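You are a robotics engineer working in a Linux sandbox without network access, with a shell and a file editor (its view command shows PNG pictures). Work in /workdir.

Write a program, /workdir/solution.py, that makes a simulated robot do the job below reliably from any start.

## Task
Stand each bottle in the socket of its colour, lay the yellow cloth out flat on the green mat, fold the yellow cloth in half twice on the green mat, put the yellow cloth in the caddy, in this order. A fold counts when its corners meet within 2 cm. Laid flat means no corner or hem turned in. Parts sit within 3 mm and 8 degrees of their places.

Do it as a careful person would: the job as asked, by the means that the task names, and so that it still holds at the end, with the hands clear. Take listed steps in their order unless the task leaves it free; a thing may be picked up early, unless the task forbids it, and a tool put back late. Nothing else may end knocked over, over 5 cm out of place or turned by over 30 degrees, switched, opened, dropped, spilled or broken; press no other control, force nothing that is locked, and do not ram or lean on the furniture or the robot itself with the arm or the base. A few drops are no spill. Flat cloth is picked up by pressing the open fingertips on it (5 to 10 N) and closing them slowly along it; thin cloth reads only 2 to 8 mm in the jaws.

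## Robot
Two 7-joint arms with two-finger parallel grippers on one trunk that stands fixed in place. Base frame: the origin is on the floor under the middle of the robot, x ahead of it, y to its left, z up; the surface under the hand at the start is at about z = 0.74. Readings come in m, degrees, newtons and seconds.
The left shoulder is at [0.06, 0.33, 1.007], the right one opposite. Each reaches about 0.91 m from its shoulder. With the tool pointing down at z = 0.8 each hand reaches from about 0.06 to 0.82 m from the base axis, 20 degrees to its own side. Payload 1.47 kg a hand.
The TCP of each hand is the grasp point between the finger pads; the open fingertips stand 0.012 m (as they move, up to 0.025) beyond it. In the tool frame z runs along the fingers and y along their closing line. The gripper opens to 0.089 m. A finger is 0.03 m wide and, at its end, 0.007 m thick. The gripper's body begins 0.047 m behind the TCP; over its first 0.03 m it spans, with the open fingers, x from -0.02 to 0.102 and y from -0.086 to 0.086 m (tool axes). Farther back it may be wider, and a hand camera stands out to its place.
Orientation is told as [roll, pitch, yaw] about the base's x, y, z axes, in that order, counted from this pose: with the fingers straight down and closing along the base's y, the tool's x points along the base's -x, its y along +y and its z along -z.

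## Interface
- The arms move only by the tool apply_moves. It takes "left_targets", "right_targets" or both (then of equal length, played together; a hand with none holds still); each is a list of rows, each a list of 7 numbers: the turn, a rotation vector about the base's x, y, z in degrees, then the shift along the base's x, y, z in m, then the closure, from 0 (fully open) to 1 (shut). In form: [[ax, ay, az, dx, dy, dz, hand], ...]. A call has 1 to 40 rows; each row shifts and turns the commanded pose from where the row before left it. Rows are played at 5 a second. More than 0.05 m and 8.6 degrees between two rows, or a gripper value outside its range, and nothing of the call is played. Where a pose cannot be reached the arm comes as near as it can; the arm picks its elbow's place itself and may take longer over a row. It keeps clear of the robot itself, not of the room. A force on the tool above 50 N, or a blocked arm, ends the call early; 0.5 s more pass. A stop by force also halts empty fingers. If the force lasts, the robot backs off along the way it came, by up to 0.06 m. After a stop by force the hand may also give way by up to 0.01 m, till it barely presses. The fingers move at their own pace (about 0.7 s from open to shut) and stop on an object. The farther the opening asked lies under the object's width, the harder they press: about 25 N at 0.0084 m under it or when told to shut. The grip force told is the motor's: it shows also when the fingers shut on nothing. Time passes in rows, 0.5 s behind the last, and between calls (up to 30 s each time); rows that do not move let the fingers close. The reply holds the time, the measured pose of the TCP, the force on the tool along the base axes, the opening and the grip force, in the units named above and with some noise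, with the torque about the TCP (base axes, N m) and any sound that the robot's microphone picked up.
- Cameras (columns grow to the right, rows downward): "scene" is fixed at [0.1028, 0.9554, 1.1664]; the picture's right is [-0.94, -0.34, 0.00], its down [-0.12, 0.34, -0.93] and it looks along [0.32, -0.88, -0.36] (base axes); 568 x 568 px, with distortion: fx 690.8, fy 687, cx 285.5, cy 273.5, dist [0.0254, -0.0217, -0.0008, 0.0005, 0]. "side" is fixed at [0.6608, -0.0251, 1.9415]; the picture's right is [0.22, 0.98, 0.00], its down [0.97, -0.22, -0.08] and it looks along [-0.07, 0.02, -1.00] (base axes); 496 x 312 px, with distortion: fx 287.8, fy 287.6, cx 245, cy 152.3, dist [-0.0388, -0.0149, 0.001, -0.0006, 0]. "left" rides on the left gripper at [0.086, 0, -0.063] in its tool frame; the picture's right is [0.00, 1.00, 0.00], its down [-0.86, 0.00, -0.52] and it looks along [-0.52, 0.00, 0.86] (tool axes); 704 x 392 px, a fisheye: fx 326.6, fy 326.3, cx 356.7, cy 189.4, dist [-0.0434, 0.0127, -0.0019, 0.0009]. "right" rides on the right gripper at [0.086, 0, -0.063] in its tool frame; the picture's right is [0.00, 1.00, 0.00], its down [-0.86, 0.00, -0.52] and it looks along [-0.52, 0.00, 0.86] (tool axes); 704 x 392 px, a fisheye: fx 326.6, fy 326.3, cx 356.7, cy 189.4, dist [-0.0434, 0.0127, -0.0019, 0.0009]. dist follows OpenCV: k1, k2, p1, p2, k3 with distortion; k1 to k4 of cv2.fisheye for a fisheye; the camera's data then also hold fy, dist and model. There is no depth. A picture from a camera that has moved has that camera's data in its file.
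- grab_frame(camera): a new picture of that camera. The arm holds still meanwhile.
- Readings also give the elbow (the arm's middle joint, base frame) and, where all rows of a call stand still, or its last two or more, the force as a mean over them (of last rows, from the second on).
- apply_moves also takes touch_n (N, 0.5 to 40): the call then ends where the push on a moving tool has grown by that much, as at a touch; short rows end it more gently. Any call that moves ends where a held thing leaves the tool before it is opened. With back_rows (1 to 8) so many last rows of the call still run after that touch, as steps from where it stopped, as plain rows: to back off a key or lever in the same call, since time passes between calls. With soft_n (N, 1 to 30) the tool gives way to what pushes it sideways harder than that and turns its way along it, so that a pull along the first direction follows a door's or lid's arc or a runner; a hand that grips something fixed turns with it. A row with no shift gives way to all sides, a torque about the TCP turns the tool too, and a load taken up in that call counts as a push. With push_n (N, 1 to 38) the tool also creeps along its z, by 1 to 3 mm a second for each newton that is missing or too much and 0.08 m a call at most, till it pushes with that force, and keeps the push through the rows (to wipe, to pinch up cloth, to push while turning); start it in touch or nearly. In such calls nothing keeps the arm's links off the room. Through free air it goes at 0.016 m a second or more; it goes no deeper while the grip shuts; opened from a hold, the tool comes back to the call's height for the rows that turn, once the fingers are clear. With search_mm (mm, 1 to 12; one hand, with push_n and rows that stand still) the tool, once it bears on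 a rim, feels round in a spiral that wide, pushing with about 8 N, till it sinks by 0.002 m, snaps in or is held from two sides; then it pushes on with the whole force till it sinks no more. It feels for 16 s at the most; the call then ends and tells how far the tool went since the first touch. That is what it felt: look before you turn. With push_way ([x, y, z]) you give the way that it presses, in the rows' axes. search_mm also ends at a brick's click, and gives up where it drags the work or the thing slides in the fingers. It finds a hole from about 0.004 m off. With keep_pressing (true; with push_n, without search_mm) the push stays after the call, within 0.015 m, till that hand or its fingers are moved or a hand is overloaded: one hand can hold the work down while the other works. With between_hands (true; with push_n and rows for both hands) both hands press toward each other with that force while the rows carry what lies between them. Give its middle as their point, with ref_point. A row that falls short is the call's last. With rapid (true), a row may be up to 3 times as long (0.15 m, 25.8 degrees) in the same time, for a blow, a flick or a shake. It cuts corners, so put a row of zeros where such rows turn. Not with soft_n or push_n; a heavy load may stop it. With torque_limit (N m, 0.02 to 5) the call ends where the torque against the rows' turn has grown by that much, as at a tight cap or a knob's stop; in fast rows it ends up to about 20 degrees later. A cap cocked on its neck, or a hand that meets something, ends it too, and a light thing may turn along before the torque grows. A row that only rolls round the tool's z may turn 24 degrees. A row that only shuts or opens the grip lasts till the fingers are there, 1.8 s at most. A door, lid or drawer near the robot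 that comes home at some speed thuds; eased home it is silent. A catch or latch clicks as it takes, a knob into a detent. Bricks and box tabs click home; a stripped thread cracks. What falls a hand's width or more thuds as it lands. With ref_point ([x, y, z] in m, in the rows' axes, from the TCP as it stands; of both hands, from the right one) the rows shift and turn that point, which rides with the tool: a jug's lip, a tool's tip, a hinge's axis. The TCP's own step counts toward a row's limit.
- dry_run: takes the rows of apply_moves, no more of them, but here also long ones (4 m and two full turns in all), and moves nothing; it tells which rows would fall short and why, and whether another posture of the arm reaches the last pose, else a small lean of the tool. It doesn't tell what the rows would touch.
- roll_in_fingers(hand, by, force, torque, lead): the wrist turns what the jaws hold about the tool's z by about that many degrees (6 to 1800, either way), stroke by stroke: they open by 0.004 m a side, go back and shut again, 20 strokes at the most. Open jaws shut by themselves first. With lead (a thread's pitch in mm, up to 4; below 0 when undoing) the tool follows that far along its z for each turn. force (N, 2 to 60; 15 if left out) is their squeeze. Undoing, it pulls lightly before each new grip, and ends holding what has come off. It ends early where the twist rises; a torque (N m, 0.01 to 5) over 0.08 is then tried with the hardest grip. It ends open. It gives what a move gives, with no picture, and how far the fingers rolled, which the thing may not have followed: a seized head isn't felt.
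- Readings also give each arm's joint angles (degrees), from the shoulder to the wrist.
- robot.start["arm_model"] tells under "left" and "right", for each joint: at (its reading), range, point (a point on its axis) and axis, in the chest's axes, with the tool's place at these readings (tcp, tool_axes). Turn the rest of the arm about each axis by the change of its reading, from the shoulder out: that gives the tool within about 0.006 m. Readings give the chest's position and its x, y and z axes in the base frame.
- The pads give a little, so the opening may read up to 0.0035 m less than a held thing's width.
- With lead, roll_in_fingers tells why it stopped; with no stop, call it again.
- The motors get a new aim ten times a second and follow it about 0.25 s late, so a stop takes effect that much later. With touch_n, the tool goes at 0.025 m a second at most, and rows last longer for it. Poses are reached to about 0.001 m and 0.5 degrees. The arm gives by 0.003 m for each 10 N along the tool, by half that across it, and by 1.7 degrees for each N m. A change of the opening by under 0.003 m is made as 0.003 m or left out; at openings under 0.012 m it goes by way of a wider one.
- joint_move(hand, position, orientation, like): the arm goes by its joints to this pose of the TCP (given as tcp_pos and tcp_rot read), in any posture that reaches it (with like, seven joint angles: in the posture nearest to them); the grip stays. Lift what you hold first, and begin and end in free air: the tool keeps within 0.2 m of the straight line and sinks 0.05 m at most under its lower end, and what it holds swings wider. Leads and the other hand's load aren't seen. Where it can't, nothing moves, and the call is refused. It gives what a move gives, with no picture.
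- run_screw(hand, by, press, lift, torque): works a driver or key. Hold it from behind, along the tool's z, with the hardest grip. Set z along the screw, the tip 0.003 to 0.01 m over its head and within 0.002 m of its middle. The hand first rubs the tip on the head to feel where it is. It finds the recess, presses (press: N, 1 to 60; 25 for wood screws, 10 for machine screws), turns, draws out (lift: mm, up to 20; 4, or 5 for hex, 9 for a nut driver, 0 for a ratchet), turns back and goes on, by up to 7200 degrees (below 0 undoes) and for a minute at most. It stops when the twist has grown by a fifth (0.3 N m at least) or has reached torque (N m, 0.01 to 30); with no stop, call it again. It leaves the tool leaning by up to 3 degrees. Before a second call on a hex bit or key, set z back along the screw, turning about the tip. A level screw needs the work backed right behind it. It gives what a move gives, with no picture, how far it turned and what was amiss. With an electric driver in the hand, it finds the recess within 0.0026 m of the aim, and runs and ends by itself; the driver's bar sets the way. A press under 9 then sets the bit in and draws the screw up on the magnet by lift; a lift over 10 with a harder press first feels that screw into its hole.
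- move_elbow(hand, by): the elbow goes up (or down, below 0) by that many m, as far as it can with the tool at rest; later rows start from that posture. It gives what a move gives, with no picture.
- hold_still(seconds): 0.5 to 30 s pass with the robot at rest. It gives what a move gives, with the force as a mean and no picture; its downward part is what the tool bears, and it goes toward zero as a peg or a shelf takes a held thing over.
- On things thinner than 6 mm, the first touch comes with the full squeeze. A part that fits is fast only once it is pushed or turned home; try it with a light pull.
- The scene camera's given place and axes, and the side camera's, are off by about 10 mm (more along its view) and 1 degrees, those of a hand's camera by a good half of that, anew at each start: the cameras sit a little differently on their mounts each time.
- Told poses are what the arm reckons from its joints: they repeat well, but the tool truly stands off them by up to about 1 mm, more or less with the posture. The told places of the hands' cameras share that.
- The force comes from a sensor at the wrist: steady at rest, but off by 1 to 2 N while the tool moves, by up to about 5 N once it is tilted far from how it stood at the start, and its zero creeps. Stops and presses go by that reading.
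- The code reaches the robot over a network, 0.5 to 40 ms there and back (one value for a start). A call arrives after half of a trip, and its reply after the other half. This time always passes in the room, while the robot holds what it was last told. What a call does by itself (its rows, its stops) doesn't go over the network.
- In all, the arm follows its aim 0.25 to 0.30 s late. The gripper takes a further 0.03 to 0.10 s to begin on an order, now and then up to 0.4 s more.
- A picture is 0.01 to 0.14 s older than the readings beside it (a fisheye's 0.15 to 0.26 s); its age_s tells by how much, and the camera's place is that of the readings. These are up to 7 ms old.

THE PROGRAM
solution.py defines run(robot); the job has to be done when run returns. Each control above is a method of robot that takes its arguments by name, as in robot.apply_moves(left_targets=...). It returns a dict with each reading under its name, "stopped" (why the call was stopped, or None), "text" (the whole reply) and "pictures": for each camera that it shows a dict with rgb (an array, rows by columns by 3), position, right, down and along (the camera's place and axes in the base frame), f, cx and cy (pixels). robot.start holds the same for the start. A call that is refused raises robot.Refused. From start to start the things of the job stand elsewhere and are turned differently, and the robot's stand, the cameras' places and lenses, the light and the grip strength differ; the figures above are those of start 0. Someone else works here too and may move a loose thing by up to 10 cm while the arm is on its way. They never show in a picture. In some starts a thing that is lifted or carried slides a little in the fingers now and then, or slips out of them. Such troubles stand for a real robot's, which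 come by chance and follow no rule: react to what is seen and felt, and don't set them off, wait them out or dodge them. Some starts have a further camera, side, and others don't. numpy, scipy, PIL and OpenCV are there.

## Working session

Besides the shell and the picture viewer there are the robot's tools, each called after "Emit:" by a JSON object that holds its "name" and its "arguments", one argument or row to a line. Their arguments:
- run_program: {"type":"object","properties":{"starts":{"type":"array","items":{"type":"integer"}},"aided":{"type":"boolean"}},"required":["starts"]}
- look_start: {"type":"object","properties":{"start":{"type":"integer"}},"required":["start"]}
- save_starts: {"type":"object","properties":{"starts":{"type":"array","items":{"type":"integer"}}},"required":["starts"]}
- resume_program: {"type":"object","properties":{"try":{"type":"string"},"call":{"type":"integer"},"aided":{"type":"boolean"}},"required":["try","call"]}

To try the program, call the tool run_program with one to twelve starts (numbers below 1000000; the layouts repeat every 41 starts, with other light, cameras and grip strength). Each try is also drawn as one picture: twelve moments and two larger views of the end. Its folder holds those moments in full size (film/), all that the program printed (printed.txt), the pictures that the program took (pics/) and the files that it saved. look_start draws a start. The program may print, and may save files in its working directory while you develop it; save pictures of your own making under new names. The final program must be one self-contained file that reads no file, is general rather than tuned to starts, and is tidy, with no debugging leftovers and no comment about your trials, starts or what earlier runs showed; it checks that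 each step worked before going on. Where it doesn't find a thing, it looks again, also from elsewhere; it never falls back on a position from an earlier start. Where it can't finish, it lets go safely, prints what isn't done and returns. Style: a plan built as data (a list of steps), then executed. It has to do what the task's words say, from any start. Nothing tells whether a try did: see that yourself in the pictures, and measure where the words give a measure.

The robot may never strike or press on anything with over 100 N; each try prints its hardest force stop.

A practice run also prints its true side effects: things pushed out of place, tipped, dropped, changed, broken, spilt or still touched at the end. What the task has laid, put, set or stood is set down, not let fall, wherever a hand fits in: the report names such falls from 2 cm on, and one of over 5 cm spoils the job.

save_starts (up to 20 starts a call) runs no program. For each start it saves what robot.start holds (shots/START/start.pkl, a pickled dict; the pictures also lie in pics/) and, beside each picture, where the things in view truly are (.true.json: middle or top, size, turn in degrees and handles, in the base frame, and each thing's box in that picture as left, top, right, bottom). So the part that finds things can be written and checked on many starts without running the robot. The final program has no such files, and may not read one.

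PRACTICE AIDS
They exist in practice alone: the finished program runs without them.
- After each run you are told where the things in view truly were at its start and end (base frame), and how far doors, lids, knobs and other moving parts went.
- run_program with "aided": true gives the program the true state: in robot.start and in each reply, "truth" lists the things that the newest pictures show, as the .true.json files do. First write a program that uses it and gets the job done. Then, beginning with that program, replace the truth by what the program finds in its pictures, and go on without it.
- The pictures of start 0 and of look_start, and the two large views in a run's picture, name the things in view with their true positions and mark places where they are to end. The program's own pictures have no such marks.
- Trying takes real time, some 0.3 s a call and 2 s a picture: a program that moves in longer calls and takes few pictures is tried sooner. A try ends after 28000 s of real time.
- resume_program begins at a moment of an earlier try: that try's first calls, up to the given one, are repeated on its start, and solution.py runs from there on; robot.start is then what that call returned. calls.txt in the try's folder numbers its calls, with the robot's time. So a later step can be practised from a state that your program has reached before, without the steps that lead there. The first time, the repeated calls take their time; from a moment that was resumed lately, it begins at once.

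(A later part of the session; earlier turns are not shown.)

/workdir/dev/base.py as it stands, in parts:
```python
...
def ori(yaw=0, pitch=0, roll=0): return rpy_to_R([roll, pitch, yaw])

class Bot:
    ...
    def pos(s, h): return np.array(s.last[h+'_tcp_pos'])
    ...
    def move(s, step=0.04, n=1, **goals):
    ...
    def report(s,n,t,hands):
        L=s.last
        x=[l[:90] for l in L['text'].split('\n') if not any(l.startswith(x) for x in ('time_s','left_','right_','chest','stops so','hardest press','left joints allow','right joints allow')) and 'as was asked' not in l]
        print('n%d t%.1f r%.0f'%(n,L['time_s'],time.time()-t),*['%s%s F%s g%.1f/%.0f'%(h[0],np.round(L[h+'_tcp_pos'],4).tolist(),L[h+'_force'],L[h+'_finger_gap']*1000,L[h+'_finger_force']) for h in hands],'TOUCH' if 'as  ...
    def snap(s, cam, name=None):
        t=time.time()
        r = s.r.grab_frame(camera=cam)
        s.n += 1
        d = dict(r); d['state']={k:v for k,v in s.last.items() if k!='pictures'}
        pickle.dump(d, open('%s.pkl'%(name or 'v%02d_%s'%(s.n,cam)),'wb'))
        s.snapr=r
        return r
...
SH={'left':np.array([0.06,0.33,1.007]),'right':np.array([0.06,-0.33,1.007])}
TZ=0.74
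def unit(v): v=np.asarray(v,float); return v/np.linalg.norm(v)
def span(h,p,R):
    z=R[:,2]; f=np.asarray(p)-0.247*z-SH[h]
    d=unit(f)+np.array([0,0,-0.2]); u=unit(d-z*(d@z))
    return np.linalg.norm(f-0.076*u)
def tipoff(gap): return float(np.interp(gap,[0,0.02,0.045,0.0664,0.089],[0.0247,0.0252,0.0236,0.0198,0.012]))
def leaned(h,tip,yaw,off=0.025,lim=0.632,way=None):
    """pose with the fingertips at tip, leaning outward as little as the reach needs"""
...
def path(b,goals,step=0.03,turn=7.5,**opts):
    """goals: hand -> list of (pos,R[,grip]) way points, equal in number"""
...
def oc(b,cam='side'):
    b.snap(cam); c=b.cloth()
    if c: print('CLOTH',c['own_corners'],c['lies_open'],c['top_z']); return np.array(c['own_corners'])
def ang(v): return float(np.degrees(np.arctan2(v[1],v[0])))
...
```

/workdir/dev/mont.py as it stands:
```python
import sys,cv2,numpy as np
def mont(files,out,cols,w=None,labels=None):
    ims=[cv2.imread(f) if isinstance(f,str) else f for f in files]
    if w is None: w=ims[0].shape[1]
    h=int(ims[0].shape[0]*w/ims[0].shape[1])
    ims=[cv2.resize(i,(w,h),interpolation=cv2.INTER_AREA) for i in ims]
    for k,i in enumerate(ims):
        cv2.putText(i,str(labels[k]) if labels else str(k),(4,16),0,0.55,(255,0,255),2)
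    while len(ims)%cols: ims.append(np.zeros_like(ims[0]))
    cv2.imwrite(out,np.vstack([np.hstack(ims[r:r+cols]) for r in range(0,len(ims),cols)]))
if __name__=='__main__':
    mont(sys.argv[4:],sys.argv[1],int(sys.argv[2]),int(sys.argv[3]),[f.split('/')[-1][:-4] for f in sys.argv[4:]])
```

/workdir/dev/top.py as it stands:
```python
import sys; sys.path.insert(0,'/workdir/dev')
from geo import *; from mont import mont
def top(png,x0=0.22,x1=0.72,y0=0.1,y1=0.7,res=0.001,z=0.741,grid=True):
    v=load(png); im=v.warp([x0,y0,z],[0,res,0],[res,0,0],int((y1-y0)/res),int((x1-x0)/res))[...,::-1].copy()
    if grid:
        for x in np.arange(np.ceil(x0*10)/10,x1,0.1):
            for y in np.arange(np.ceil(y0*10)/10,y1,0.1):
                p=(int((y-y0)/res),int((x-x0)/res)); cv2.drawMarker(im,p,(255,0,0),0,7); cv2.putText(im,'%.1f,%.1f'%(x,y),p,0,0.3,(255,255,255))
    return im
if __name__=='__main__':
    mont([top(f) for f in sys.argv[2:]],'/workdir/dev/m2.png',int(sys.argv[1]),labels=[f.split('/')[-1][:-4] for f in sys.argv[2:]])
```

Emit:
{"name": "resume_program", "arguments": {
  "try": "runs/011_start1",
  "call": 44,
  "aided": true
}}

```text
start 1: the program ran to its end; ended at 131 s after 33 calls; force stops 0; side effects: none; picture: runs/015_start1/film.png
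truly, at the start (base frame, m): bike wash bottle middle [0.368, -0.117, 0.803], turned -110.0 degrees; wet lube bottle middle [0.36, -0.039, 0.799], turned -97.0 degrees; chain cleaner bottle middle [0.37, 0.035, 0.798], turned -84.0 degrees; dry lube bottle middle [0.472, 0.037, 0.799], turned -70.0 degrees; frame polish bottle middle [0.465, -0.035, 0.794], turned -70.0 degrees; tyre sealant bottle middle [0.474, -0.115, 0.801], turned -70.0 degrees; yellow cloth middle [0.503, 0.299, 0.76], its own corners [[0.525, 0.154, 0.741], [0.514, 0.3, 0.741], [0.388, 0.401, 0.741], [0.598, 0.312, 0.741]], 30% lying open; green mat top [0.56, 0.125, 0.74], turned -90.0 degrees; caddy top [0.425, -0.041, 0.744], turned -90.0 degrees; folded red jersey middle [0.455, -0.375, 0.771], turned -89.0 degrees; care caddy middle [0.46, -0.075, 0.755], turned -90.0 degrees; folded red jersey middle [0.465, -0.37, 0.75], turned -91.0 degrees
truly, at the end (base frame, m): bike wash bottle middle [0.368, -0.117, 0.803], turned -110.0 degrees; wet lube bottle middle [0.36, -0.039, 0.799], turned -97.0 degrees; chain cleaner bottle middle [0.37, 0.035, 0.798], turned -84.0 degrees; dry lube bottle middle [0.472, 0.037, 0.799], turned -70.0 degrees; frame polish bottle middle [0.465, -0.035, 0.794], turned -70.0 degrees; tyre sealant bottle middle [0.474, -0.115, 0.801], turned -70.0 degrees; yellow cloth middle [0.445, 0.321, 0.747], its own corners [[0.362, 0.183, 0.741], [0.538, 0.165, 0.744], [0.611, 0.428, 0.744], [0.361, 0.474, 0.75]], 63% lying open; green mat top [0.56, 0.125, 0.74], turned -90.0 degrees; caddy top [0.425, -0.041, 0.744], turned -90.0 degrees; new bearing middle [0.588, 0.613, 0.762], turned -90.0 degrees; scrap tin middle [0.675, 0.575, 0.754], turned -90.0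 degrees; care caddy middle [0.46, -0.075, 0.755], turned -90.0 degrees; red junior jersey middle [0.773, 0.35, 0.772], its own corners (two of the hem, then the upper outer ends) [[0.694, 0.345, 0.741], [0.766, 0.354, 0.741], [0.822, 0.251, 0.741], [0.718, 0.427, 0.741]], the middle of its top edge [0.857, 0.327, 0.745], 21% lying open; short black stem middle [0.78, 0.623, 0.778], turned 0.0 degrees
n5 t75.6 r1 l[0.5503, 0.4306, 0.9249] F[0.2, 0.2, -0.8] g31.2/0 
CLOTH [[0.326, 0.177, 0.741], [0.476, 0.143, 0.743], [0.591, 0.435, 0.743], [0.291, 0.451, 0.75]] 0.7 0.776
== TEST left [0.55773354 0.40511117] 68.50371308223714 0.06 12 7
n5 t77.2 r1 l[0.5569, 0.4047, 0.7686] F[-0.3, 0.2, -0.4] g59.6/0 
n5 t78.5 r2 l[0.5579, 0.4056, 0.7626] F[0.2, 0.2, 0.7] g59.6/0 TOUCH
n2 t79.6 r2 l[0.5584, 0.4055, 0.7621] F[-1.6, 0.3, 7.9] g60.5/2 
n12 t84.2 r7 l[0.5593, 0.4056, 0.766] F[-0.2, -0.9, 7.6] g3.3/28 
n3 t85.4 r2 l[0.5573, 0.4055, 0.7914] F[0.2, 0.1, -0.7] g3.3/28 
n2 t86.4 r2 l[0.5597, 0.4051, 0.7702] F[0.0, -0.2, -0.2] g3.3/28 
n3 t88.1 r2 l[0.5595, 0.4052, 0.77] F[-0.2, -0.1, -0.2] g60.1/0 
n2 t89.1 r1 l[0.5585, 0.4056, 0.8457] F[-0.1, 0.0, -0.8] g60.1/0 
== TEST left [0.52108944 0.31206703] 68.50371308223714 0.05 16 7
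n4 t90.5 r1 l[0.522, 0.3111, 0.7709] F[0.1, -0.9, -0.5] g49.9/0 
n5 t91.8 r2 l[0.5216, 0.3127, 0.7645] F[-0.3, -0.2, 0.6] g50.4/0 TOUCH
n2 t92.8 r1 l[0.5225, 0.3124, 0.764] F[-1.2, 0.5, 6.7] g50.8/2 
n16 t96.7 r6 l[0.5237, 0.3125, 0.7665] F[0.2, -0.2, 6.6] g2.9/26 
n3 t97.9 r3 l[0.5214, 0.3123, 0.7915] F[0.0, 0.2, -0.6] g2.9/26 
n2 t98.9 r2 l[0.524, 0.3125, 0.7713] F[-0.6, -0.2, -0.3] g2.9/26 
n3 t100.7 r2 l[0.5239, 0.3125, 0.7712] F[-0.1, -0.1, -0.5] g49.5/0 
n2 t101.6 r1 l[0.5235, 0.3129, 0.8462] F[0.0, 0.2, -0.5] g49.5/0 
== TEST left [0.45003177 0.40453761] 68.50371308223714 0.04 16 10
n5 t103.3 r1 l[0.4494, 0.4043, 0.772] F[-0.2, 0.1, -0.2] g39.6/0 
n5 t104.6 r2 l[0.4501, 0.4043, 0.7658] F[-0.2, 0.4, 0.2] g39.6/0 TOUCH
n2 t105.6 r1 l[0.4515, 0.4043, 0.7652] F[-3.1, -0.6, 13.4] g40.5/3 
n16 t126.2 r30 l[0.4525, 0.4043, 0.7661] F[-0.7, -0.3, 10.4] g2.4/14 
n3 t127.3 r2 l[0.45, 0.4047, 0.7909] F[-0.1, -0.1, -0.2] g2.4/14 
n2 t128.3 r2 l[0.4527, 0.4042, 0.7701] F[-0.3, 0.1, -0.1] g2.4/14 
n3 t130.1 r3 l[0.4525, 0.4041, 0.7701] F[-0.3, 0.0, -0.2] g40.5/0 
n2 t131.2 r1 l[0.4532, 0.4043, 0.8466] F[-0.1, -0.1, -0.5] g40.5/0 
CLOTH [[0.362, 0.183, 0.741], [0.538, 0.165, 0.744], [0.611, 0.428, 0.744], [0.361, 0.474, 0.75]] 0.63 0.774
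```

```bash
cd /workdir; python3 - <<'E'
import sys,glob; sys.path.insert(0,'dev')
from mont import mont
fs=sorted(glob.glob('runs/015_start1/pics/*.png')); fs=[f for f in fs if '/000' not in f]
print(fs)
mont(fs[-8:],'dev/m1.png',2,704)
E
```

```text
['runs/015_start1/pics/064_left.png', 'runs/015_start1/pics/072_left.png', 'runs/015_start1/pics/076_left.png', 'runs/015_start1/pics/084_left.png', 'runs/015_start1/pics/088_left.png', 'runs/015_start1/pics/096_left.png', 'runs/015_start1/pics/100_left.png', 'runs/015_start1/pics/101_side.png']
```

View /workdir/dev/m1.png

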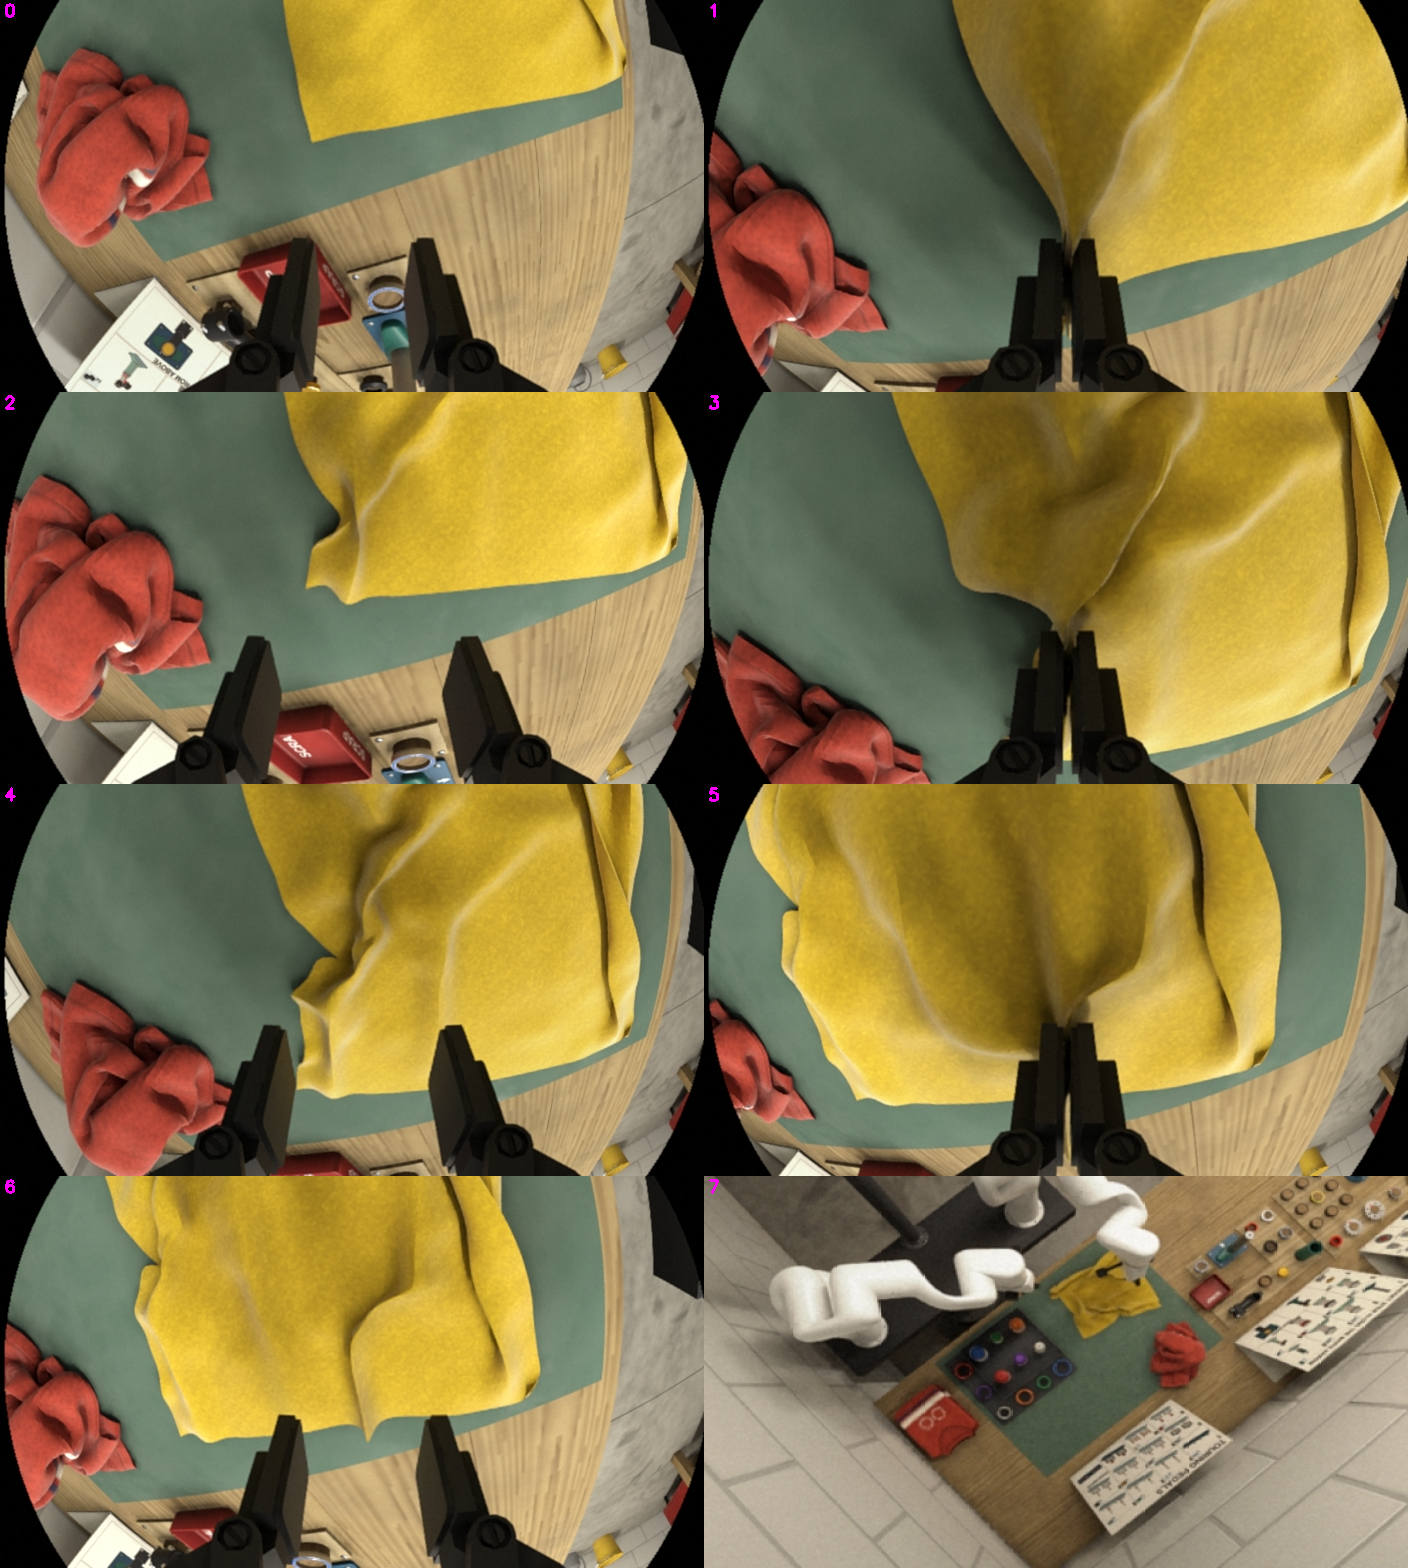

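```bash
cd /workdir; cat >> dev/base.py <<'E'
def closerows(b,h,gap,rate=0.004,push=7):
    gs=list(np.arange(gap-rate,0.011,-rate))+[0.0]
    rows=[[0,0,0,0,0,0,float(1-g/0.089)] for g in gs]
    t=time.time()
    b.last=b.r.apply_moves(**{h+'_targets':rows},push_n=push,push_way=[0,0,-1]); b.grip[h]=1.0
    b.report(len(rows),t,[h])
def pinch3(b,P,yaw,gap=0.045,push=7,up=0.05,rate=0.004,tilt=None):
    g=1-gap/0.089; pr={}
    for h in P:
        p,R=leaned(h,[P[h][0],P[h][1],TZ],yaw[h],tipoff(gap))
        if tilt is not None: 
            R=Rot.from_rotvec(tilt[h]).as_matrix()@R; p=np.array([P[h][0],P[h][1],TZ])-tipoff(gap)*R[:,2]
        low=0.015*abs(R[2,0])+(gap/2+0.007)*abs(R[2,1]); pr[h]=(p+[0,0,low],R)
    path(b,{h:[(p+[0,0,up],R,g),(p+[0,0,0.008],R,g)] for h,(p,R) in pr.items()},step=0.04)
    for h,(p,R) in pr.items():
        b.move(**{h:(p-[0,0,0.01],R)},step=0.004,touch_n=3)
        b.move(**{h:(None,None,None)},n=2,push_n=push,push_way=[0,0,-1])
        print('   moment',b.last[h+'_moment'])
        closerows(b,h,gap,rate,push)
E
cat > dev/t10.py <<'E'
def run(robot):
    b=Bot(robot)
    A=np.array([0.476,0.143]); B=np.array([0.591,0.435]); e=unit(B-A); nn=np.array([-e[1],e[0]])
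    a=ang(e)
    path(b,{'right':[leaned('right',[0.45,0.17,0.9],a-180)],'left':[leaned('left',[0.55,0.43,0.9],a)]},step=0.045)
    pinch3(b,{'right':A+0.018*e+0.016*nn,'left':B-0.018*e+0.016*nn},{'right':a-180,'left':a},0.045)
    b.snap('left'); b.snap('right')
    d=np.linalg.norm(B-A)-0.036-0.006; y=0.18
    def both(pts,**k):
        path(b,{'right':[leaned('right',[x,y,z],-90) for x,z in pts],'left':[leaned('left',[x,y+d,z],90) for x,z in pts]},**k)
        if b.last['stopped']: raise SystemExit
    both([(0.45,0.9),(0.45,1.09)],step=0.04)
    oc(b,'scene')
    if min(b.last['left_finger_gap'],b.last['right_finger_gap'])<0.0003: return
    both([(0.64,1.07),(0.64,1.03),(0.55,0.99)],step=0.04)
    oc(b,'scene')
    both([(0.34,0.77),(0.31,0.755)],step=0.04)
    oc(b,'side'); b.snap('left'); b.snap('right')
    b.move(left=(None,None,0.65),right=(None,None,0.65),n=3)
    b.snap('left'); b.snap('right')
    path(b,{'right':[leaned('right',[0.31,y,0.82],-90),leaned('right',[0.31,y-0.15,0.95],-90)],'left':[leaned('left',[0.31,y+d,0.82],90),leaned('left',[0.42,0.3,1.05],0)]},step=0.045)
    oc(b,'left'); oc(b,'side')
E
cat dev/base.py dev/t10.py > solution.py
cat > dev/last.sh <<'E'
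#!/bin/bash
# montage of a run's own pictures: last.sh [run] [cols] [first] [count]
R=${1:-$(ls -d /workdir/runs/* | tail -1)}; [ "$R" = "-" ] && R=$(ls -d /workdir/runs/* | tail -1); cols=${2:-3}
cd /workdir; python3 - <<P
import sys,glob,cv2,numpy as np; sys.path.insert(0,'dev')
from mont import mont
fs=[f for f in sorted(glob.glob('$R/pics/*.png')) if not f.split('/')[-1].startswith('000')]
a=${3:-0}; fs=fs[a:]; fs=fs[:${4:-100}]
ims=[]
for f in fs:
    i=cv2.imread(f); s=min(480/i.shape[1],270/i.shape[0]); i=cv2.resize(i,None,fx=s,fy=s,interpolation=cv2.INTER_AREA); o=np.zeros((270,480,3),np.uint8); o[:i.shape[0],:i.shape[1]]=i[:270,:480]; ims.append(o)
mont(ims,'dev/m1.png',$cols,labels=[f.split('/')[-1][:-4] for f in fs])
P
E
```

```text
(no output)
```

Emit:
{"name": "resume_program", "arguments": {
  "try": "runs/011_start1",
  "call": 44,
  "aided": true
}}

```text
start 1: the program ran to its end; ended at 110 s after 24 calls; force stops 0; side effects: none; picture: runs/016_start1/film.png
truly, at the start (base frame, m): bike wash bottle middle [0.368, -0.117, 0.803], turned -110.0 degrees; wet lube bottle middle [0.36, -0.039, 0.799], turned -97.0 degrees; chain cleaner bottle middle [0.37, 0.035, 0.798], turned -84.0 degrees; dry lube bottle middle [0.472, 0.037, 0.799], turned -70.0 degrees; frame polish bottle middle [0.465, -0.035, 0.794], turned -70.0 degrees; tyre sealant bottle middle [0.474, -0.115, 0.801], turned -70.0 degrees; yellow cloth middle [0.503, 0.299, 0.76], its own corners [[0.525, 0.154, 0.741], [0.514, 0.3, 0.741], [0.388, 0.401, 0.741], [0.598, 0.312, 0.741]], 30% lying open; green mat top [0.56, 0.125, 0.74], turned -90.0 degrees; caddy top [0.425, -0.041, 0.744], turned -90.0 degrees; folded red jersey middle [0.455,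 -0.375, 0.771], turned -89.0 degrees; care caddy middle [0.46, -0.075, 0.755], turned -90.0 degrees; folded red jersey middle [0.465, -0.37, 0.75], turned -91.0 degrees
truly, at the end (base frame, m): bike wash bottle middle [0.368, -0.117, 0.803], turned -110.0 degrees; wet lube bottle middle [0.36, -0.039, 0.799], turned -97.0 degrees; chain cleaner bottle middle [0.37, 0.035, 0.798], turned -84.0 degrees; dry lube bottle middle [0.472, 0.037, 0.799], turned -70.0 degrees; frame polish bottle middle [0.465, -0.035, 0.794], turned -70.0 degrees; tyre sealant bottle middle [0.474, -0.115, 0.801], turned -70.0 degrees; yellow cloth middle [0.413, 0.292, 0.743], its own corners [[0.542, 0.198, 0.746], [0.326, 0.157, 0.747], [0.315, 0.46, 0.748], [0.567, 0.404, 0.741]], 74% lying open; green mat top [0.56, 0.125, 0.74], turned -90.0 degrees; caddy top [0.425, -0.041, 0.744], turned -90.0 degrees; care caddy middle [0.46, -0.075, 0.755], turned -90.0 degrees
n9 t77.1 r2 r[0.4491, 0.1706, 0.9253] F[-0.3, 0.1, 0.4] g30.8/0 l[0.5499, 0.4301, 0.9255] F[0.0, 0.2, 0.1] g31.2/0 
n5 t78.8 r2 r[0.4687, 0.1648, 0.7716] F[-0.3, 0.2, 0.4] g45.1/0 l[0.5697, 0.4236, 0.7715] F[0.2, 0.0, -0.3] g44.9/0 
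n5 t80.1 r2 r[0.468, 0.1663, 0.7668] F[-0.4, 0.0, 1.3] g45.1/0 TOUCH
n2 t81.1 r1 r[0.4689, 0.1668, 0.7661] F[-2.0, -1.3, 6.3] g45.5/1 
   moment [0.04, -0.07, 0.04]
n9 t84.0 r6 r[0.469, 0.1669, 0.7677] F[-1.5, -0.3, 7.8] g2.4/28 
n5 t85.4 r3 l[0.5699, 0.4236, 0.7655] F[-0.1, -0.1, 0.4] g44.9/0 TOUCH
n2 t86.3 r2 l[0.5704, 0.4237, 0.765] F[-1.6, -1.0, 8.8] g45.1/2 
   moment [0.0, 0.28, 0.02]
n9 t95.1 r19 l[0.5717, 0.4237, 0.7665] F[-0.1, -0.6, 7.4] g4.0/4 
n11 t98.7 r8 r[0.4486, 0.177, 1.1141] F[-0.3, 0.3, 0.4] g2.4/27 l[0.4482, 0.4529, 1.1088] F[0.0, 0.0, -0.6] g2.4/28 
CLOTH [[0.502, 0.177, 0.843], [0.46, 0.163, 1.094], [0.448, 0.457, 1.084], [0.459, 0.412, 0.811]] 0.14 1.104
n10 t101.3 r6 r[0.547, 0.1767, 1.0149] F[-0.3, 0.0, 0.2] g2.4/28 l[0.5503, 0.4502, 1.015] F[-0.2, -0.6, -0.4] g2.4/29 
CLOTH [[0.582, 0.146, 0.757], [0.559, 0.163, 0.995], [0.551, 0.454, 0.99], [0.6, 0.406, 0.741]] 0.19 1.006
n9 t104.1 r7 r[0.3093, 0.1803, 0.7799] F[-0.2, 0.1, 0.7] g2.4/28 l[0.3095, 0.453, 0.7807] F[0.0, 0.3, -0.3] g2.4/28 
CLOTH [[0.542, 0.198, 0.746], [0.32, 0.164, 0.76], [0.31, 0.457, 0.756], [0.567, 0.404, 0.741]] 0.73 0.77
n3 t105.9 r6 l[0.3093, 0.4528, 0.7807] F[0.1, 0.1, -0.3] g31.2/0 r[0.3096, 0.1802, 0.7798] F[-0.5, 0.3, 0.4] g31.2/0 
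n14 t110.1 r7 r[0.3097, 0.0303, 0.9744] F[-0.7, -0.1, 0.2] g31.2/0 l[0.4202, 0.2996, 1.0755] F[0.2, 0.1, -0.3] g31.2/0 
CLOTH [[0.542, 0.198, 0.746], [0.326, 0.157, 0.747], [0.315, 0.46, 0.748], [0.567, 0.404, 0.741]] 0.74 0.772
CLOTH [[0.542, 0.198, 0.746], [0.326, 0.157, 0.747], [0.315, 0.46, 0.748], [0.567, 0.404, 0.741]] 0.74 0.772
```

```bash
cd /workdir; dev/last.sh
```

```text
(no output)
```

View /workdir/dev/m1.png

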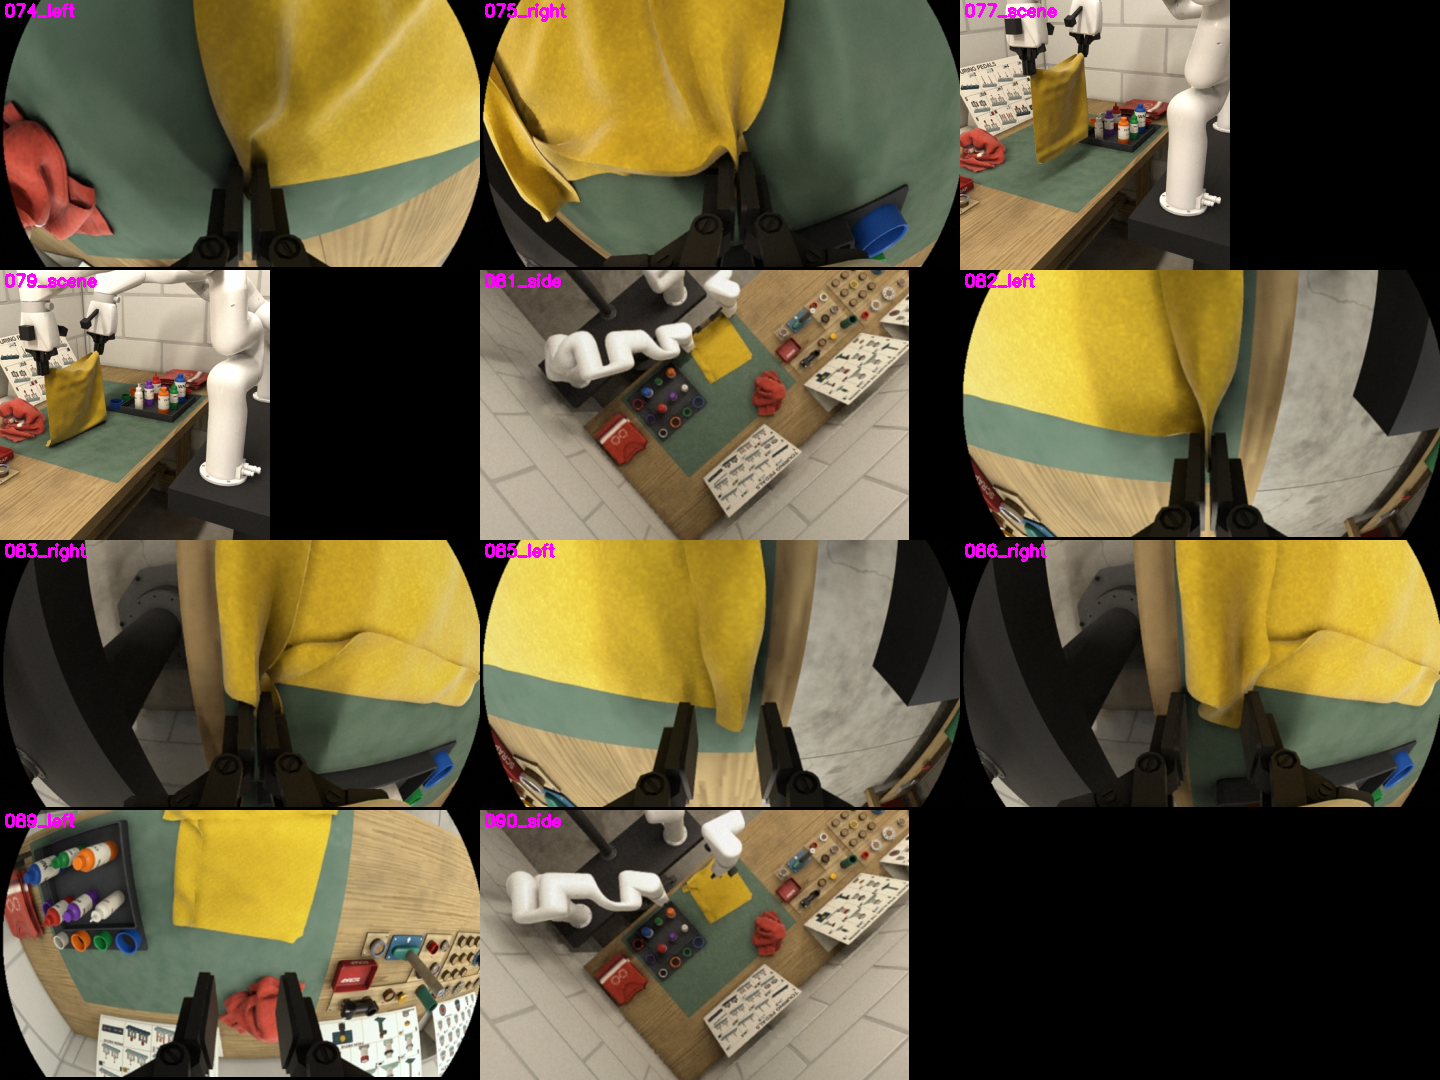

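```bash
cd /workdir; python3 - <<'E'
import sys,glob,cv2,numpy as np; sys.path.insert(0,'dev')
from mont import mont
from top import top
R='runs/016_start1/pics/'
a=cv2.resize(cv2.imread(R+'077_scene.png')[60:380,90:330],None,fx=2,fy=2,interpolation=cv2.INTER_CUBIC)
b=cv2.resize(cv2.imread(R+'079_scene.png')[100:420,50:290],None,fx=2,fy=2,interpolation=cv2.INTER_CUBIC)
c=top(R+'089_left.png',0.26,0.66,0.1,0.5,0.000625)
cv2.imwrite('dev/m1.png',np.hstack([a,b,c[:640]]))
E
```

```text
(no output)
```

View /workdir/dev/m1.png

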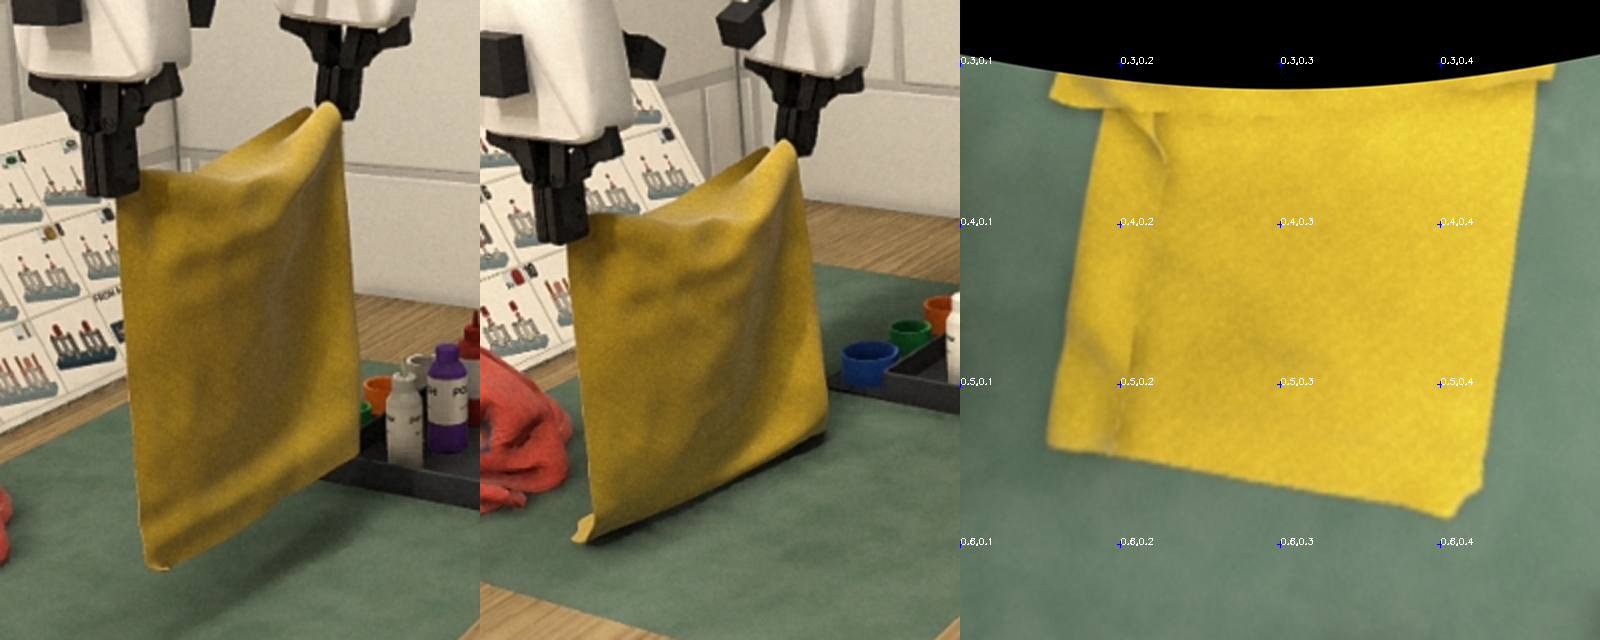

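```bash
cd /workdir; cat >> dev/base.py <<'E'
def rot(axis,deg): return Rot.from_rotvec(unit(axis)*np.radians(deg)).as_matrix()
def tip_pose(tip,R,off=0.025): return (np.array(tip,float)-off*R[:,2],R)
def raw(b,rows,**opts):
    t=time.time(); b.last=b.r.apply_moves(**{h+'_targets':[[*map(float,r),b.grip[h]] for r in v] for h,v in rows.items()},**opts); b.report(len(next(iter(rows.values()))),t,rows)
E
cat > dev/t11.py <<'E'
def run(robot):
    b=Bot(robot)
    A=np.array([0.476,0.143]); B=np.array([0.591,0.435]); e=unit(B-A); nn=np.array([-e[1],e[0]])
    a=ang(e)
    path(b,{'right':[leaned('right',[0.45,0.17,0.9],a-180-45)],'left':[leaned('left',[0.55,0.43,0.9],a+45)]},step=0.045)
    pinch3(b,{'right':A+0.016*unit(e+nn),'left':B+0.016*unit(nn-e)},{'right':a-180-45,'left':a+45},0.045)
    b.snap('left'); b.snap('right')
    d=np.linalg.norm(B-A)-0.045; y=0.18
    def both(pts,**k):
        path(b,{'right':[tip_pose([x,y,z],rot([1,0,0],r)@ori(-w)) for x,z,w,r in pts],'left':[tip_pose([x,y+d,z],rot([1,0,0],-r)@ori(w)) for x,z,w,r in pts]},**k)
        if b.last['stopped']: raise SystemExit
    both([(0.45,0.9,110,10),(0.45,1.09,90,28)],step=0.04)
    oc(b,'scene')
    if min(b.last['left_finger_gap'],b.last['right_finger_gap'])<0.0003: return
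    robot.hold_still(seconds=3)
    oc(b,'scene')
    sh=[[0,0,0,0.05,0,0],[0,0,0,-0.1,0,0],[0,0,0,0.1,0,0],[0,0,0,-0.1,0,0],[0,0,0,0.05,0,0],[0,0,0,0,0,0]]
    raw(b,{'left':sh,'right':sh},rapid=True)
    oc(b,'scene')
    robot.hold_still(seconds=2)
    oc(b,'scene')
E
cat dev/base.py dev/t11.py > solution.py
```

```text
(no output)
```

Emit:
{"name": "resume_program", "arguments": {
  "try": "runs/011_start1",
  "call": 44,
  "aided": true
}}

```text
start 1: the program ran to its end; ended at 111 s after 18 calls; force stops 0; side effects: care cloth is still touched; picture: runs/017_start1/film.png
truly, at the start (base frame, m): bike wash bottle middle [0.368, -0.117, 0.803], turned -110.0 degrees; wet lube bottle middle [0.36, -0.039, 0.799], turned -97.0 degrees; chain cleaner bottle middle [0.37, 0.035, 0.798], turned -84.0 degrees; dry lube bottle middle [0.472, 0.037, 0.799], turned -70.0 degrees; frame polish bottle middle [0.465, -0.035, 0.794], turned -70.0 degrees; tyre sealant bottle middle [0.474, -0.115, 0.801], turned -70.0 degrees; yellow cloth middle [0.503, 0.299, 0.76], its own corners [[0.525, 0.154, 0.741], [0.514, 0.3, 0.741], [0.388, 0.401, 0.741], [0.598, 0.312, 0.741]], 30% lying open; green mat top [0.56, 0.125, 0.74], turned -90.0 degrees; caddy top [0.425, -0.041, 0.744], turned -90.0 degrees; folded red jersey middle [0.455, -0.375, 0.771], turned -89.0 degrees; care caddy middle [0.46, -0.075, 0.755], turned -90.0 degrees; folded red jersey middle [0.465, -0.37, 0.75], turned -91.0 degrees
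truly, at the end (base frame, m): bike wash bottle middle [0.368, -0.117, 0.803], turned -110.0 degrees; wet lube bottle middle [0.36, -0.039, 0.799], turned -97.0 degrees; chain cleaner bottle middle [0.37, 0.035, 0.798], turned -84.0 degrees; dry lube bottle middle [0.472, 0.037, 0.799], turned -70.0 degrees; frame polish bottle middle [0.465, -0.035, 0.794], turned -70.0 degrees; tyre sealant bottle middle [0.474, -0.115, 0.801], turned -70.0 degrees; yellow cloth middle [0.45, 0.31, 0.948], its own corners [[0.455, 0.148, 0.804], [0.453, 0.182, 1.1], [0.45, 0.442, 1.086], [0.445, 0.451, 0.802]], 13% lying open; green mat top [0.56, 0.125, 0.74], turned -90.0 degrees; caddy top [0.425, -0.041, 0.744], turned -90.0 degrees; new bearing middle [0.588, 0.613, 0.762], turned -90.0 degrees; care caddy middle [0.46, -0.075, 0.755], turned -90.0 degrees; scrap tin middle [0.675, 0.575, 0.754], turned -90.0 degrees
n15 t77.5 r2 r[0.4496, 0.1714, 0.9255] F[0.2, -0.1, 0.7] g30.8/0 l[0.5502, 0.4317, 0.9258] F[0.1, 0.1, -0.1] g31.2/0 
n5 t79.0 r2 r[0.4706, 0.1579, 0.7722] F[-0.5, 0.2, 0.9] g45.1/0 l[0.5768, 0.4286, 0.7718] F[0.1, 0.2, -0.2] g44.9/0 
n5 t80.2 r2 r[0.4698, 0.1572, 0.7668] F[-0.5, 0.0, 1.0] g45.1/0 TOUCH
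n2 t81.2 r1 r[0.47, 0.1582, 0.7661] F[-1.6, -0.2, 5.6] g45.5/1 
   moment [0.09, 0.01, 0.04]
n9 t89.8 r13 r[0.4703, 0.1596, 0.7675] F[-1.0, 1.6, 6.7] g5.3/4 
n5 t91.1 r3 l[0.576, 0.4285, 0.7654] F[0.4, -0.3, 0.9] g44.9/0 TOUCH
n2 t92.1 r2 l[0.5765, 0.4288, 0.7651] F[-1.4, -0.6, 7.0] g45.1/2 
   moment [0.01, 0.3, 0.0]
n9 t99.2 r16 l[0.5768, 0.428, 0.7664] F[-1.0, -1.3, 6.8] g3.5/3 
n12 t102.4 r8 r[0.4496, 0.1682, 1.1117] F[-0.8, 0.5, 0.0] g2.4/27 l[0.4487, 0.4607, 1.1074] F[0.3, 0.1, -0.2] g1.5/28 
CLOTH [[0.448, 0.148, 0.806], [0.45, 0.184, 1.102], [0.449, 0.442, 1.087], [0.433, 0.449, 0.806]] 0.12 1.115
CLOTH [[0.454, 0.147, 0.806], [0.45, 0.184, 1.102], [0.45, 0.442, 1.087], [0.442, 0.447, 0.804]] 0.12 1.115
n6 t108.6 r5 l[0.4494, 0.4607, 1.1069] F[-0.2, -0.1, -0.3] g1.5/28 r[0.4527, 0.1664, 1.1095] F[-0.6, 0.1, 0.1] g2.4/28 
CLOTH [[0.477, 0.152, 0.805], [0.453, 0.182, 1.1], [0.45, 0.442, 1.086], [0.417, 0.447, 0.804]] 0.14 1.113
CLOTH [[0.455, 0.148, 0.805], [0.453, 0.182, 1.1], [0.45, 0.442, 1.086], [0.445, 0.451, 0.802]] 0.13 1.113
```

```bash
cd /workdir; cat > dev/sc.py <<'E'
import sys,glob,cv2,numpy as np; sys.path.insert(0,'/workdir/dev')
from mont import mont
R=sorted(glob.glob('/workdir/runs/*'))[-1] if len(sys.argv)<2 or sys.argv[1]=='-' else sys.argv[1]
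fs=[f for f in sorted(glob.glob(R+'/pics/*scene.png')) if '/000' not in f]
mont([cv2.imread(f)[60:420,20:340] for f in fs],'/workdir/dev/m2.png',min(4,len(fs)),400,labels=[f.split('/')[-1][:-4] for f in fs])
E
python3 dev/sc.py
```

```text
(no output)
```

View /workdir/dev/m2.png

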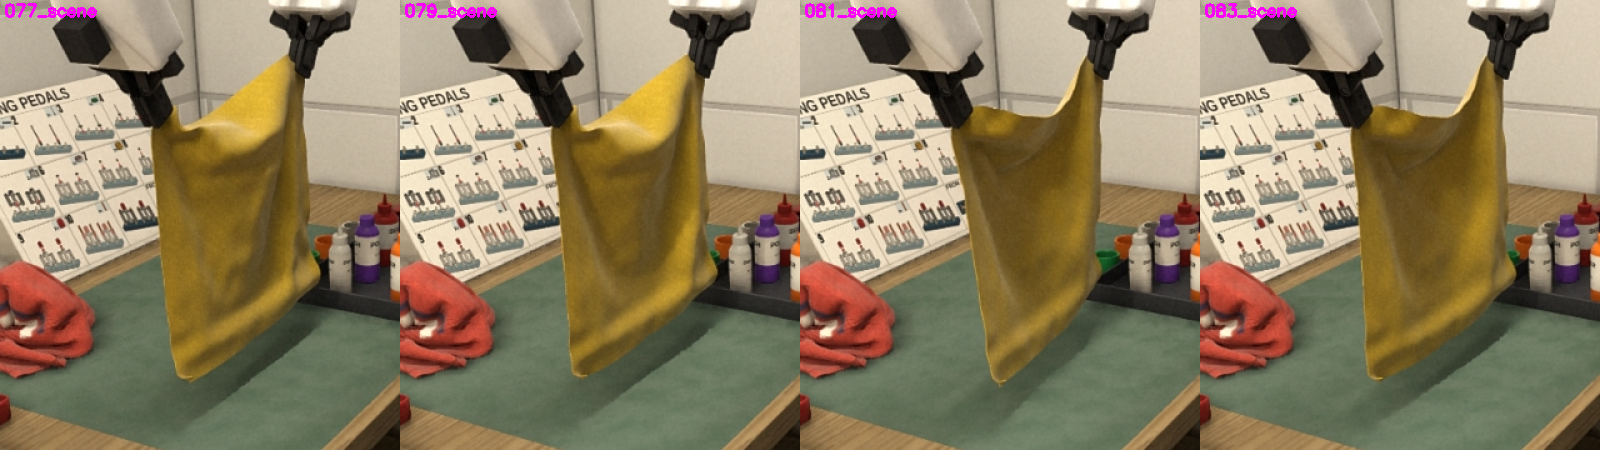

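```bash
cd /workdir; grep -n "" runs/017_start1/calls.txt | tail -12; cat >> dev/base.py <<'E'
def reachify(h,tip,R0,off=0.025,lim=0.632):
    tip=np.array(tip,float)
    o=unit((tip-SH[h])*[1,1,0]); ax=np.cross([0,0,-1],o)
    for t in range(0,70,1):
        R=Rot.from_rotvec(ax*np.radians(t)).as_matrix()@R0
        p=tip-off*R[:,2]
        if span(h,p,R)<lim: break
    return p,R
def tip(b,h): return b.pos(h)+0.025*b.R(h)[:,2]
def lean(way,deg): return rot(np.cross([0,0,-1],[way[0],way[1],0]),deg)
E
cat > dev/t12.py <<'E'
def run(robot):
    b=Bot(robot)
    b.move(left=(b.pos('left')+[0,0.06,0],None),step=0.005,touch_n=2)
    d=tip(b,'left')[1]-tip(b,'right')[1]; print('d',d); y=0.18
    oc(b,'scene')
    d-=0.008
    def both(pts,**k):
        path(b,{'right':[reachify('right',[x,y,z],rot([0,1,0],s)@rot([1,0,0],r)@ori(-w)) for x,z,w,r,s in pts],'left':[reachify('left',[x,y+d,z],rot([0,1,0],s)@rot([1,0,0],-r)@ori(w)) for x,z,w,r,s in pts]},**k)
        if b.last['stopped']: raise SystemExit
    both([(0.24,1.09,90,28,0),(0.24,0.95,90,28,0)],step=0.04)
    oc(b,'scene')
    both([(0.36,0.85,110,20,5)],step=0.03)
    oc(b,'scene')
    both([(0.50,0.79,130,15,15),(0.59,0.757,135,15,15)],step=0.03)
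    oc(b,'scene'); b.snap('left'); b.snap('right')
    b.move(left=(None,None,0.8),right=(None,None,0.8),n=2)
    b.snap('left'); b.snap('right')
    path(b,{'right':[(b.pos('right')+[0.03,-0.03,0],b.R('right')),(b.pos('right')+[0.03,-0.03,0.08],b.R('right')),leaned('right',[0.45,-0.05,0.98],-90)],'left':[(b.pos('left')+[0.03,0.03,0],b.R('left')),(b.pos('left')+[0.03,0.03,0.08],b.R('left')),leaned('left',[0.48,0.36,1.05],90)]},step=0.03)
    oc(b,'left'); oc(b,'side')
E
cat dev/base.py dev/t12.py > solution.py
```

```text
51:51 92.1 s apply_moves
52:52 99.2 s apply_moves
53:53 99.3 s grab_frame
54:54 99.3 s grab_frame
55:55 102.4 s apply_moves
56:56 102.4 s grab_frame
57:57 105.9 s hold_still
58:58 105.9 s grab_frame
59:59 108.6 s apply_moves
60:60 108.6 s grab_frame
61:61 111.1 s hold_still
62:62 111.2 s grab_frame
```

Emit:
{"name": "resume_program", "arguments": {
  "try": "runs/017_start1",
  "call": 55,
  "aided": true
}}

```text
start 1: the program ran to its end; ended at 121 s after 16 calls; force stops 0; side effects: none; picture: runs/018_start1/film.png
truly, at the start (base frame, m): bike wash bottle middle [0.368, -0.117, 0.803], turned -110.0 degrees; wet lube bottle middle [0.36, -0.039, 0.799], turned -97.0 degrees; chain cleaner bottle middle [0.37, 0.035, 0.798], turned -84.0 degrees; dry lube bottle middle [0.472, 0.037, 0.799], turned -70.0 degrees; frame polish bottle middle [0.465, -0.035, 0.794], turned -70.0 degrees; tyre sealant bottle middle [0.474, -0.115, 0.801], turned -70.0 degrees; yellow cloth middle [0.503, 0.299, 0.76], its own corners [[0.525, 0.154, 0.741], [0.514, 0.3, 0.741], [0.388, 0.401, 0.741], [0.598, 0.312, 0.741]], 30% lying open; green mat top [0.56, 0.125, 0.74], turned -90.0 degrees; caddy top [0.425, -0.041, 0.744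], turned -90.0 degrees; folded red jersey middle [0.455, -0.375, 0.771], turned -89.0 degrees; care caddy middle [0.46, -0.075, 0.755], turned -90.0 degrees; folded red jersey middle [0.465, -0.37, 0.75], turned -91.0 degrees
truly, at the end (base frame, m): bike wash bottle middle [0.368, -0.117, 0.803], turned -110.0 degrees; wet lube bottle middle [0.36, -0.039, 0.799], turned -97.0 degrees; chain cleaner bottle middle [0.37, 0.035, 0.798], turned -84.0 degrees; dry lube bottle middle [0.472, 0.037, 0.799], turned -70.0 degrees; frame polish bottle middle [0.465, -0.035, 0.794], turned -70.0 degrees; tyre sealant bottle middle [0.474, -0.115, 0.801], turned -70.0 degrees; yellow cloth middle [0.461, 0.318, 0.741], its own corners [[0.309, 0.157, 0.741], [0.612, 0.174, 0.749], [0.609, 0.474, 0.741], [0.313, 0.46, 0.75]], 99% lying open; green mat top [0.56, 0.125, 0.74], turned -90.0 degrees; caddy top [0.425, -0.041, 0.744], turned -90.0 degrees; care caddy middle [0.46, -0.075, 0.755], turned -90.0 degrees; folded red jersey middle [0.455, -0.375, 0.771], turned -89.0 degrees; folded red jersey middle [0.465, -0.37, 0.75], turned -91.0 degrees; new bearing middle [0.588, 0.613, 0.762], turned -90.0 degrees; red junior jersey middle [0.773, 0.35, 0.772], its own corners (two of the hem, then the upper outer ends) [[0.694, 0.345, 0.741], [0.766, 0.354, 0.741], [0.822, 0.251, 0.741], [0.718, 0.427, 0.741]], the middle of its top edge [0.857, 0.327, 0.745], 21% lying open; scrap tin middle [0.675, 0.575, 0.754], turned -90.0 degrees
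n12 t104.4 r3 l[0.4491, 0.4868, 1.1072] F[-0.1, -1.6, -0.2] g1.5/28 TOUCH
d 0.29390330180668933
CLOTH [[0.452, 0.161, 0.806], [0.449, 0.185, 1.102], [0.45, 0.468, 1.086], [0.437, 0.458, 0.805]] 0.07 1.116
n10 t107.0 r5 r[0.2397, 0.1683, 0.9722] F[-1.1, 0.1, -0.1] g2.4/28 l[0.2399, 0.4783, 0.9723] F[0.3, -0.1, 0.2] g1.5/29 
CLOTH [[0.255, 0.159, 0.667], [0.239, 0.184, 0.963], [0.24, 0.459, 0.951], [0.238, 0.458, 0.668]] 0.1 0.977
n6 t108.8 r4 r[0.3622, 0.1706, 0.8733] F[-0.7, 0.5, 0.5] g2.4/28 l[0.3623, 0.4744, 0.8729] F[-0.3, -0.2, -0.2] g1.5/28 
CLOTH [[0.255, 0.158, 0.599], [0.364, 0.184, 0.861], [0.363, 0.46, 0.848], [0.251, 0.457, 0.604]] 0.41 0.871
n10 t111.6 r7 r[0.5941, 0.1715, 0.78] F[-0.5, 0.4, 0.5] g2.4/28 l[0.5964, 0.4728, 0.78] F[-0.3, -0.3, 0.0] g1.5/28 
CLOTH [[0.309, 0.157, 0.741], [0.598, 0.183, 0.765], [0.593, 0.463, 0.754], [0.313, 0.46, 0.75]] 0.97 0.771
n2 t117.7 r7 l[0.5959, 0.4731, 0.7801] F[-0.2, 0.0, -0.1] g17.6/0 r[0.594, 0.1715, 0.78] F[-0.6, 0.3, 0.4] g17.6/0 
n15 t121.4 r2 r[0.4503, -0.0496, 1.0056] F[-0.3, 0.2, 0.7] g17.6/0 l[0.4797, 0.3599, 1.0759] F[-0.1, 0.3, -0.2] g17.6/0 
CLOTH [[0.309, 0.157, 0.741], [0.612, 0.174, 0.749], [0.609, 0.474, 0.741], [0.313, 0.46, 0.75]] 0.99 0.751
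CLOTH [[0.309, 0.157, 0.741], [0.612, 0.174, 0.749], [0.609, 0.474, 0.741], [0.313, 0.46, 0.75]] 0.99 0.751
```

```bash
cd /workdir; dev/last.sh
```

```text
(no output)
```

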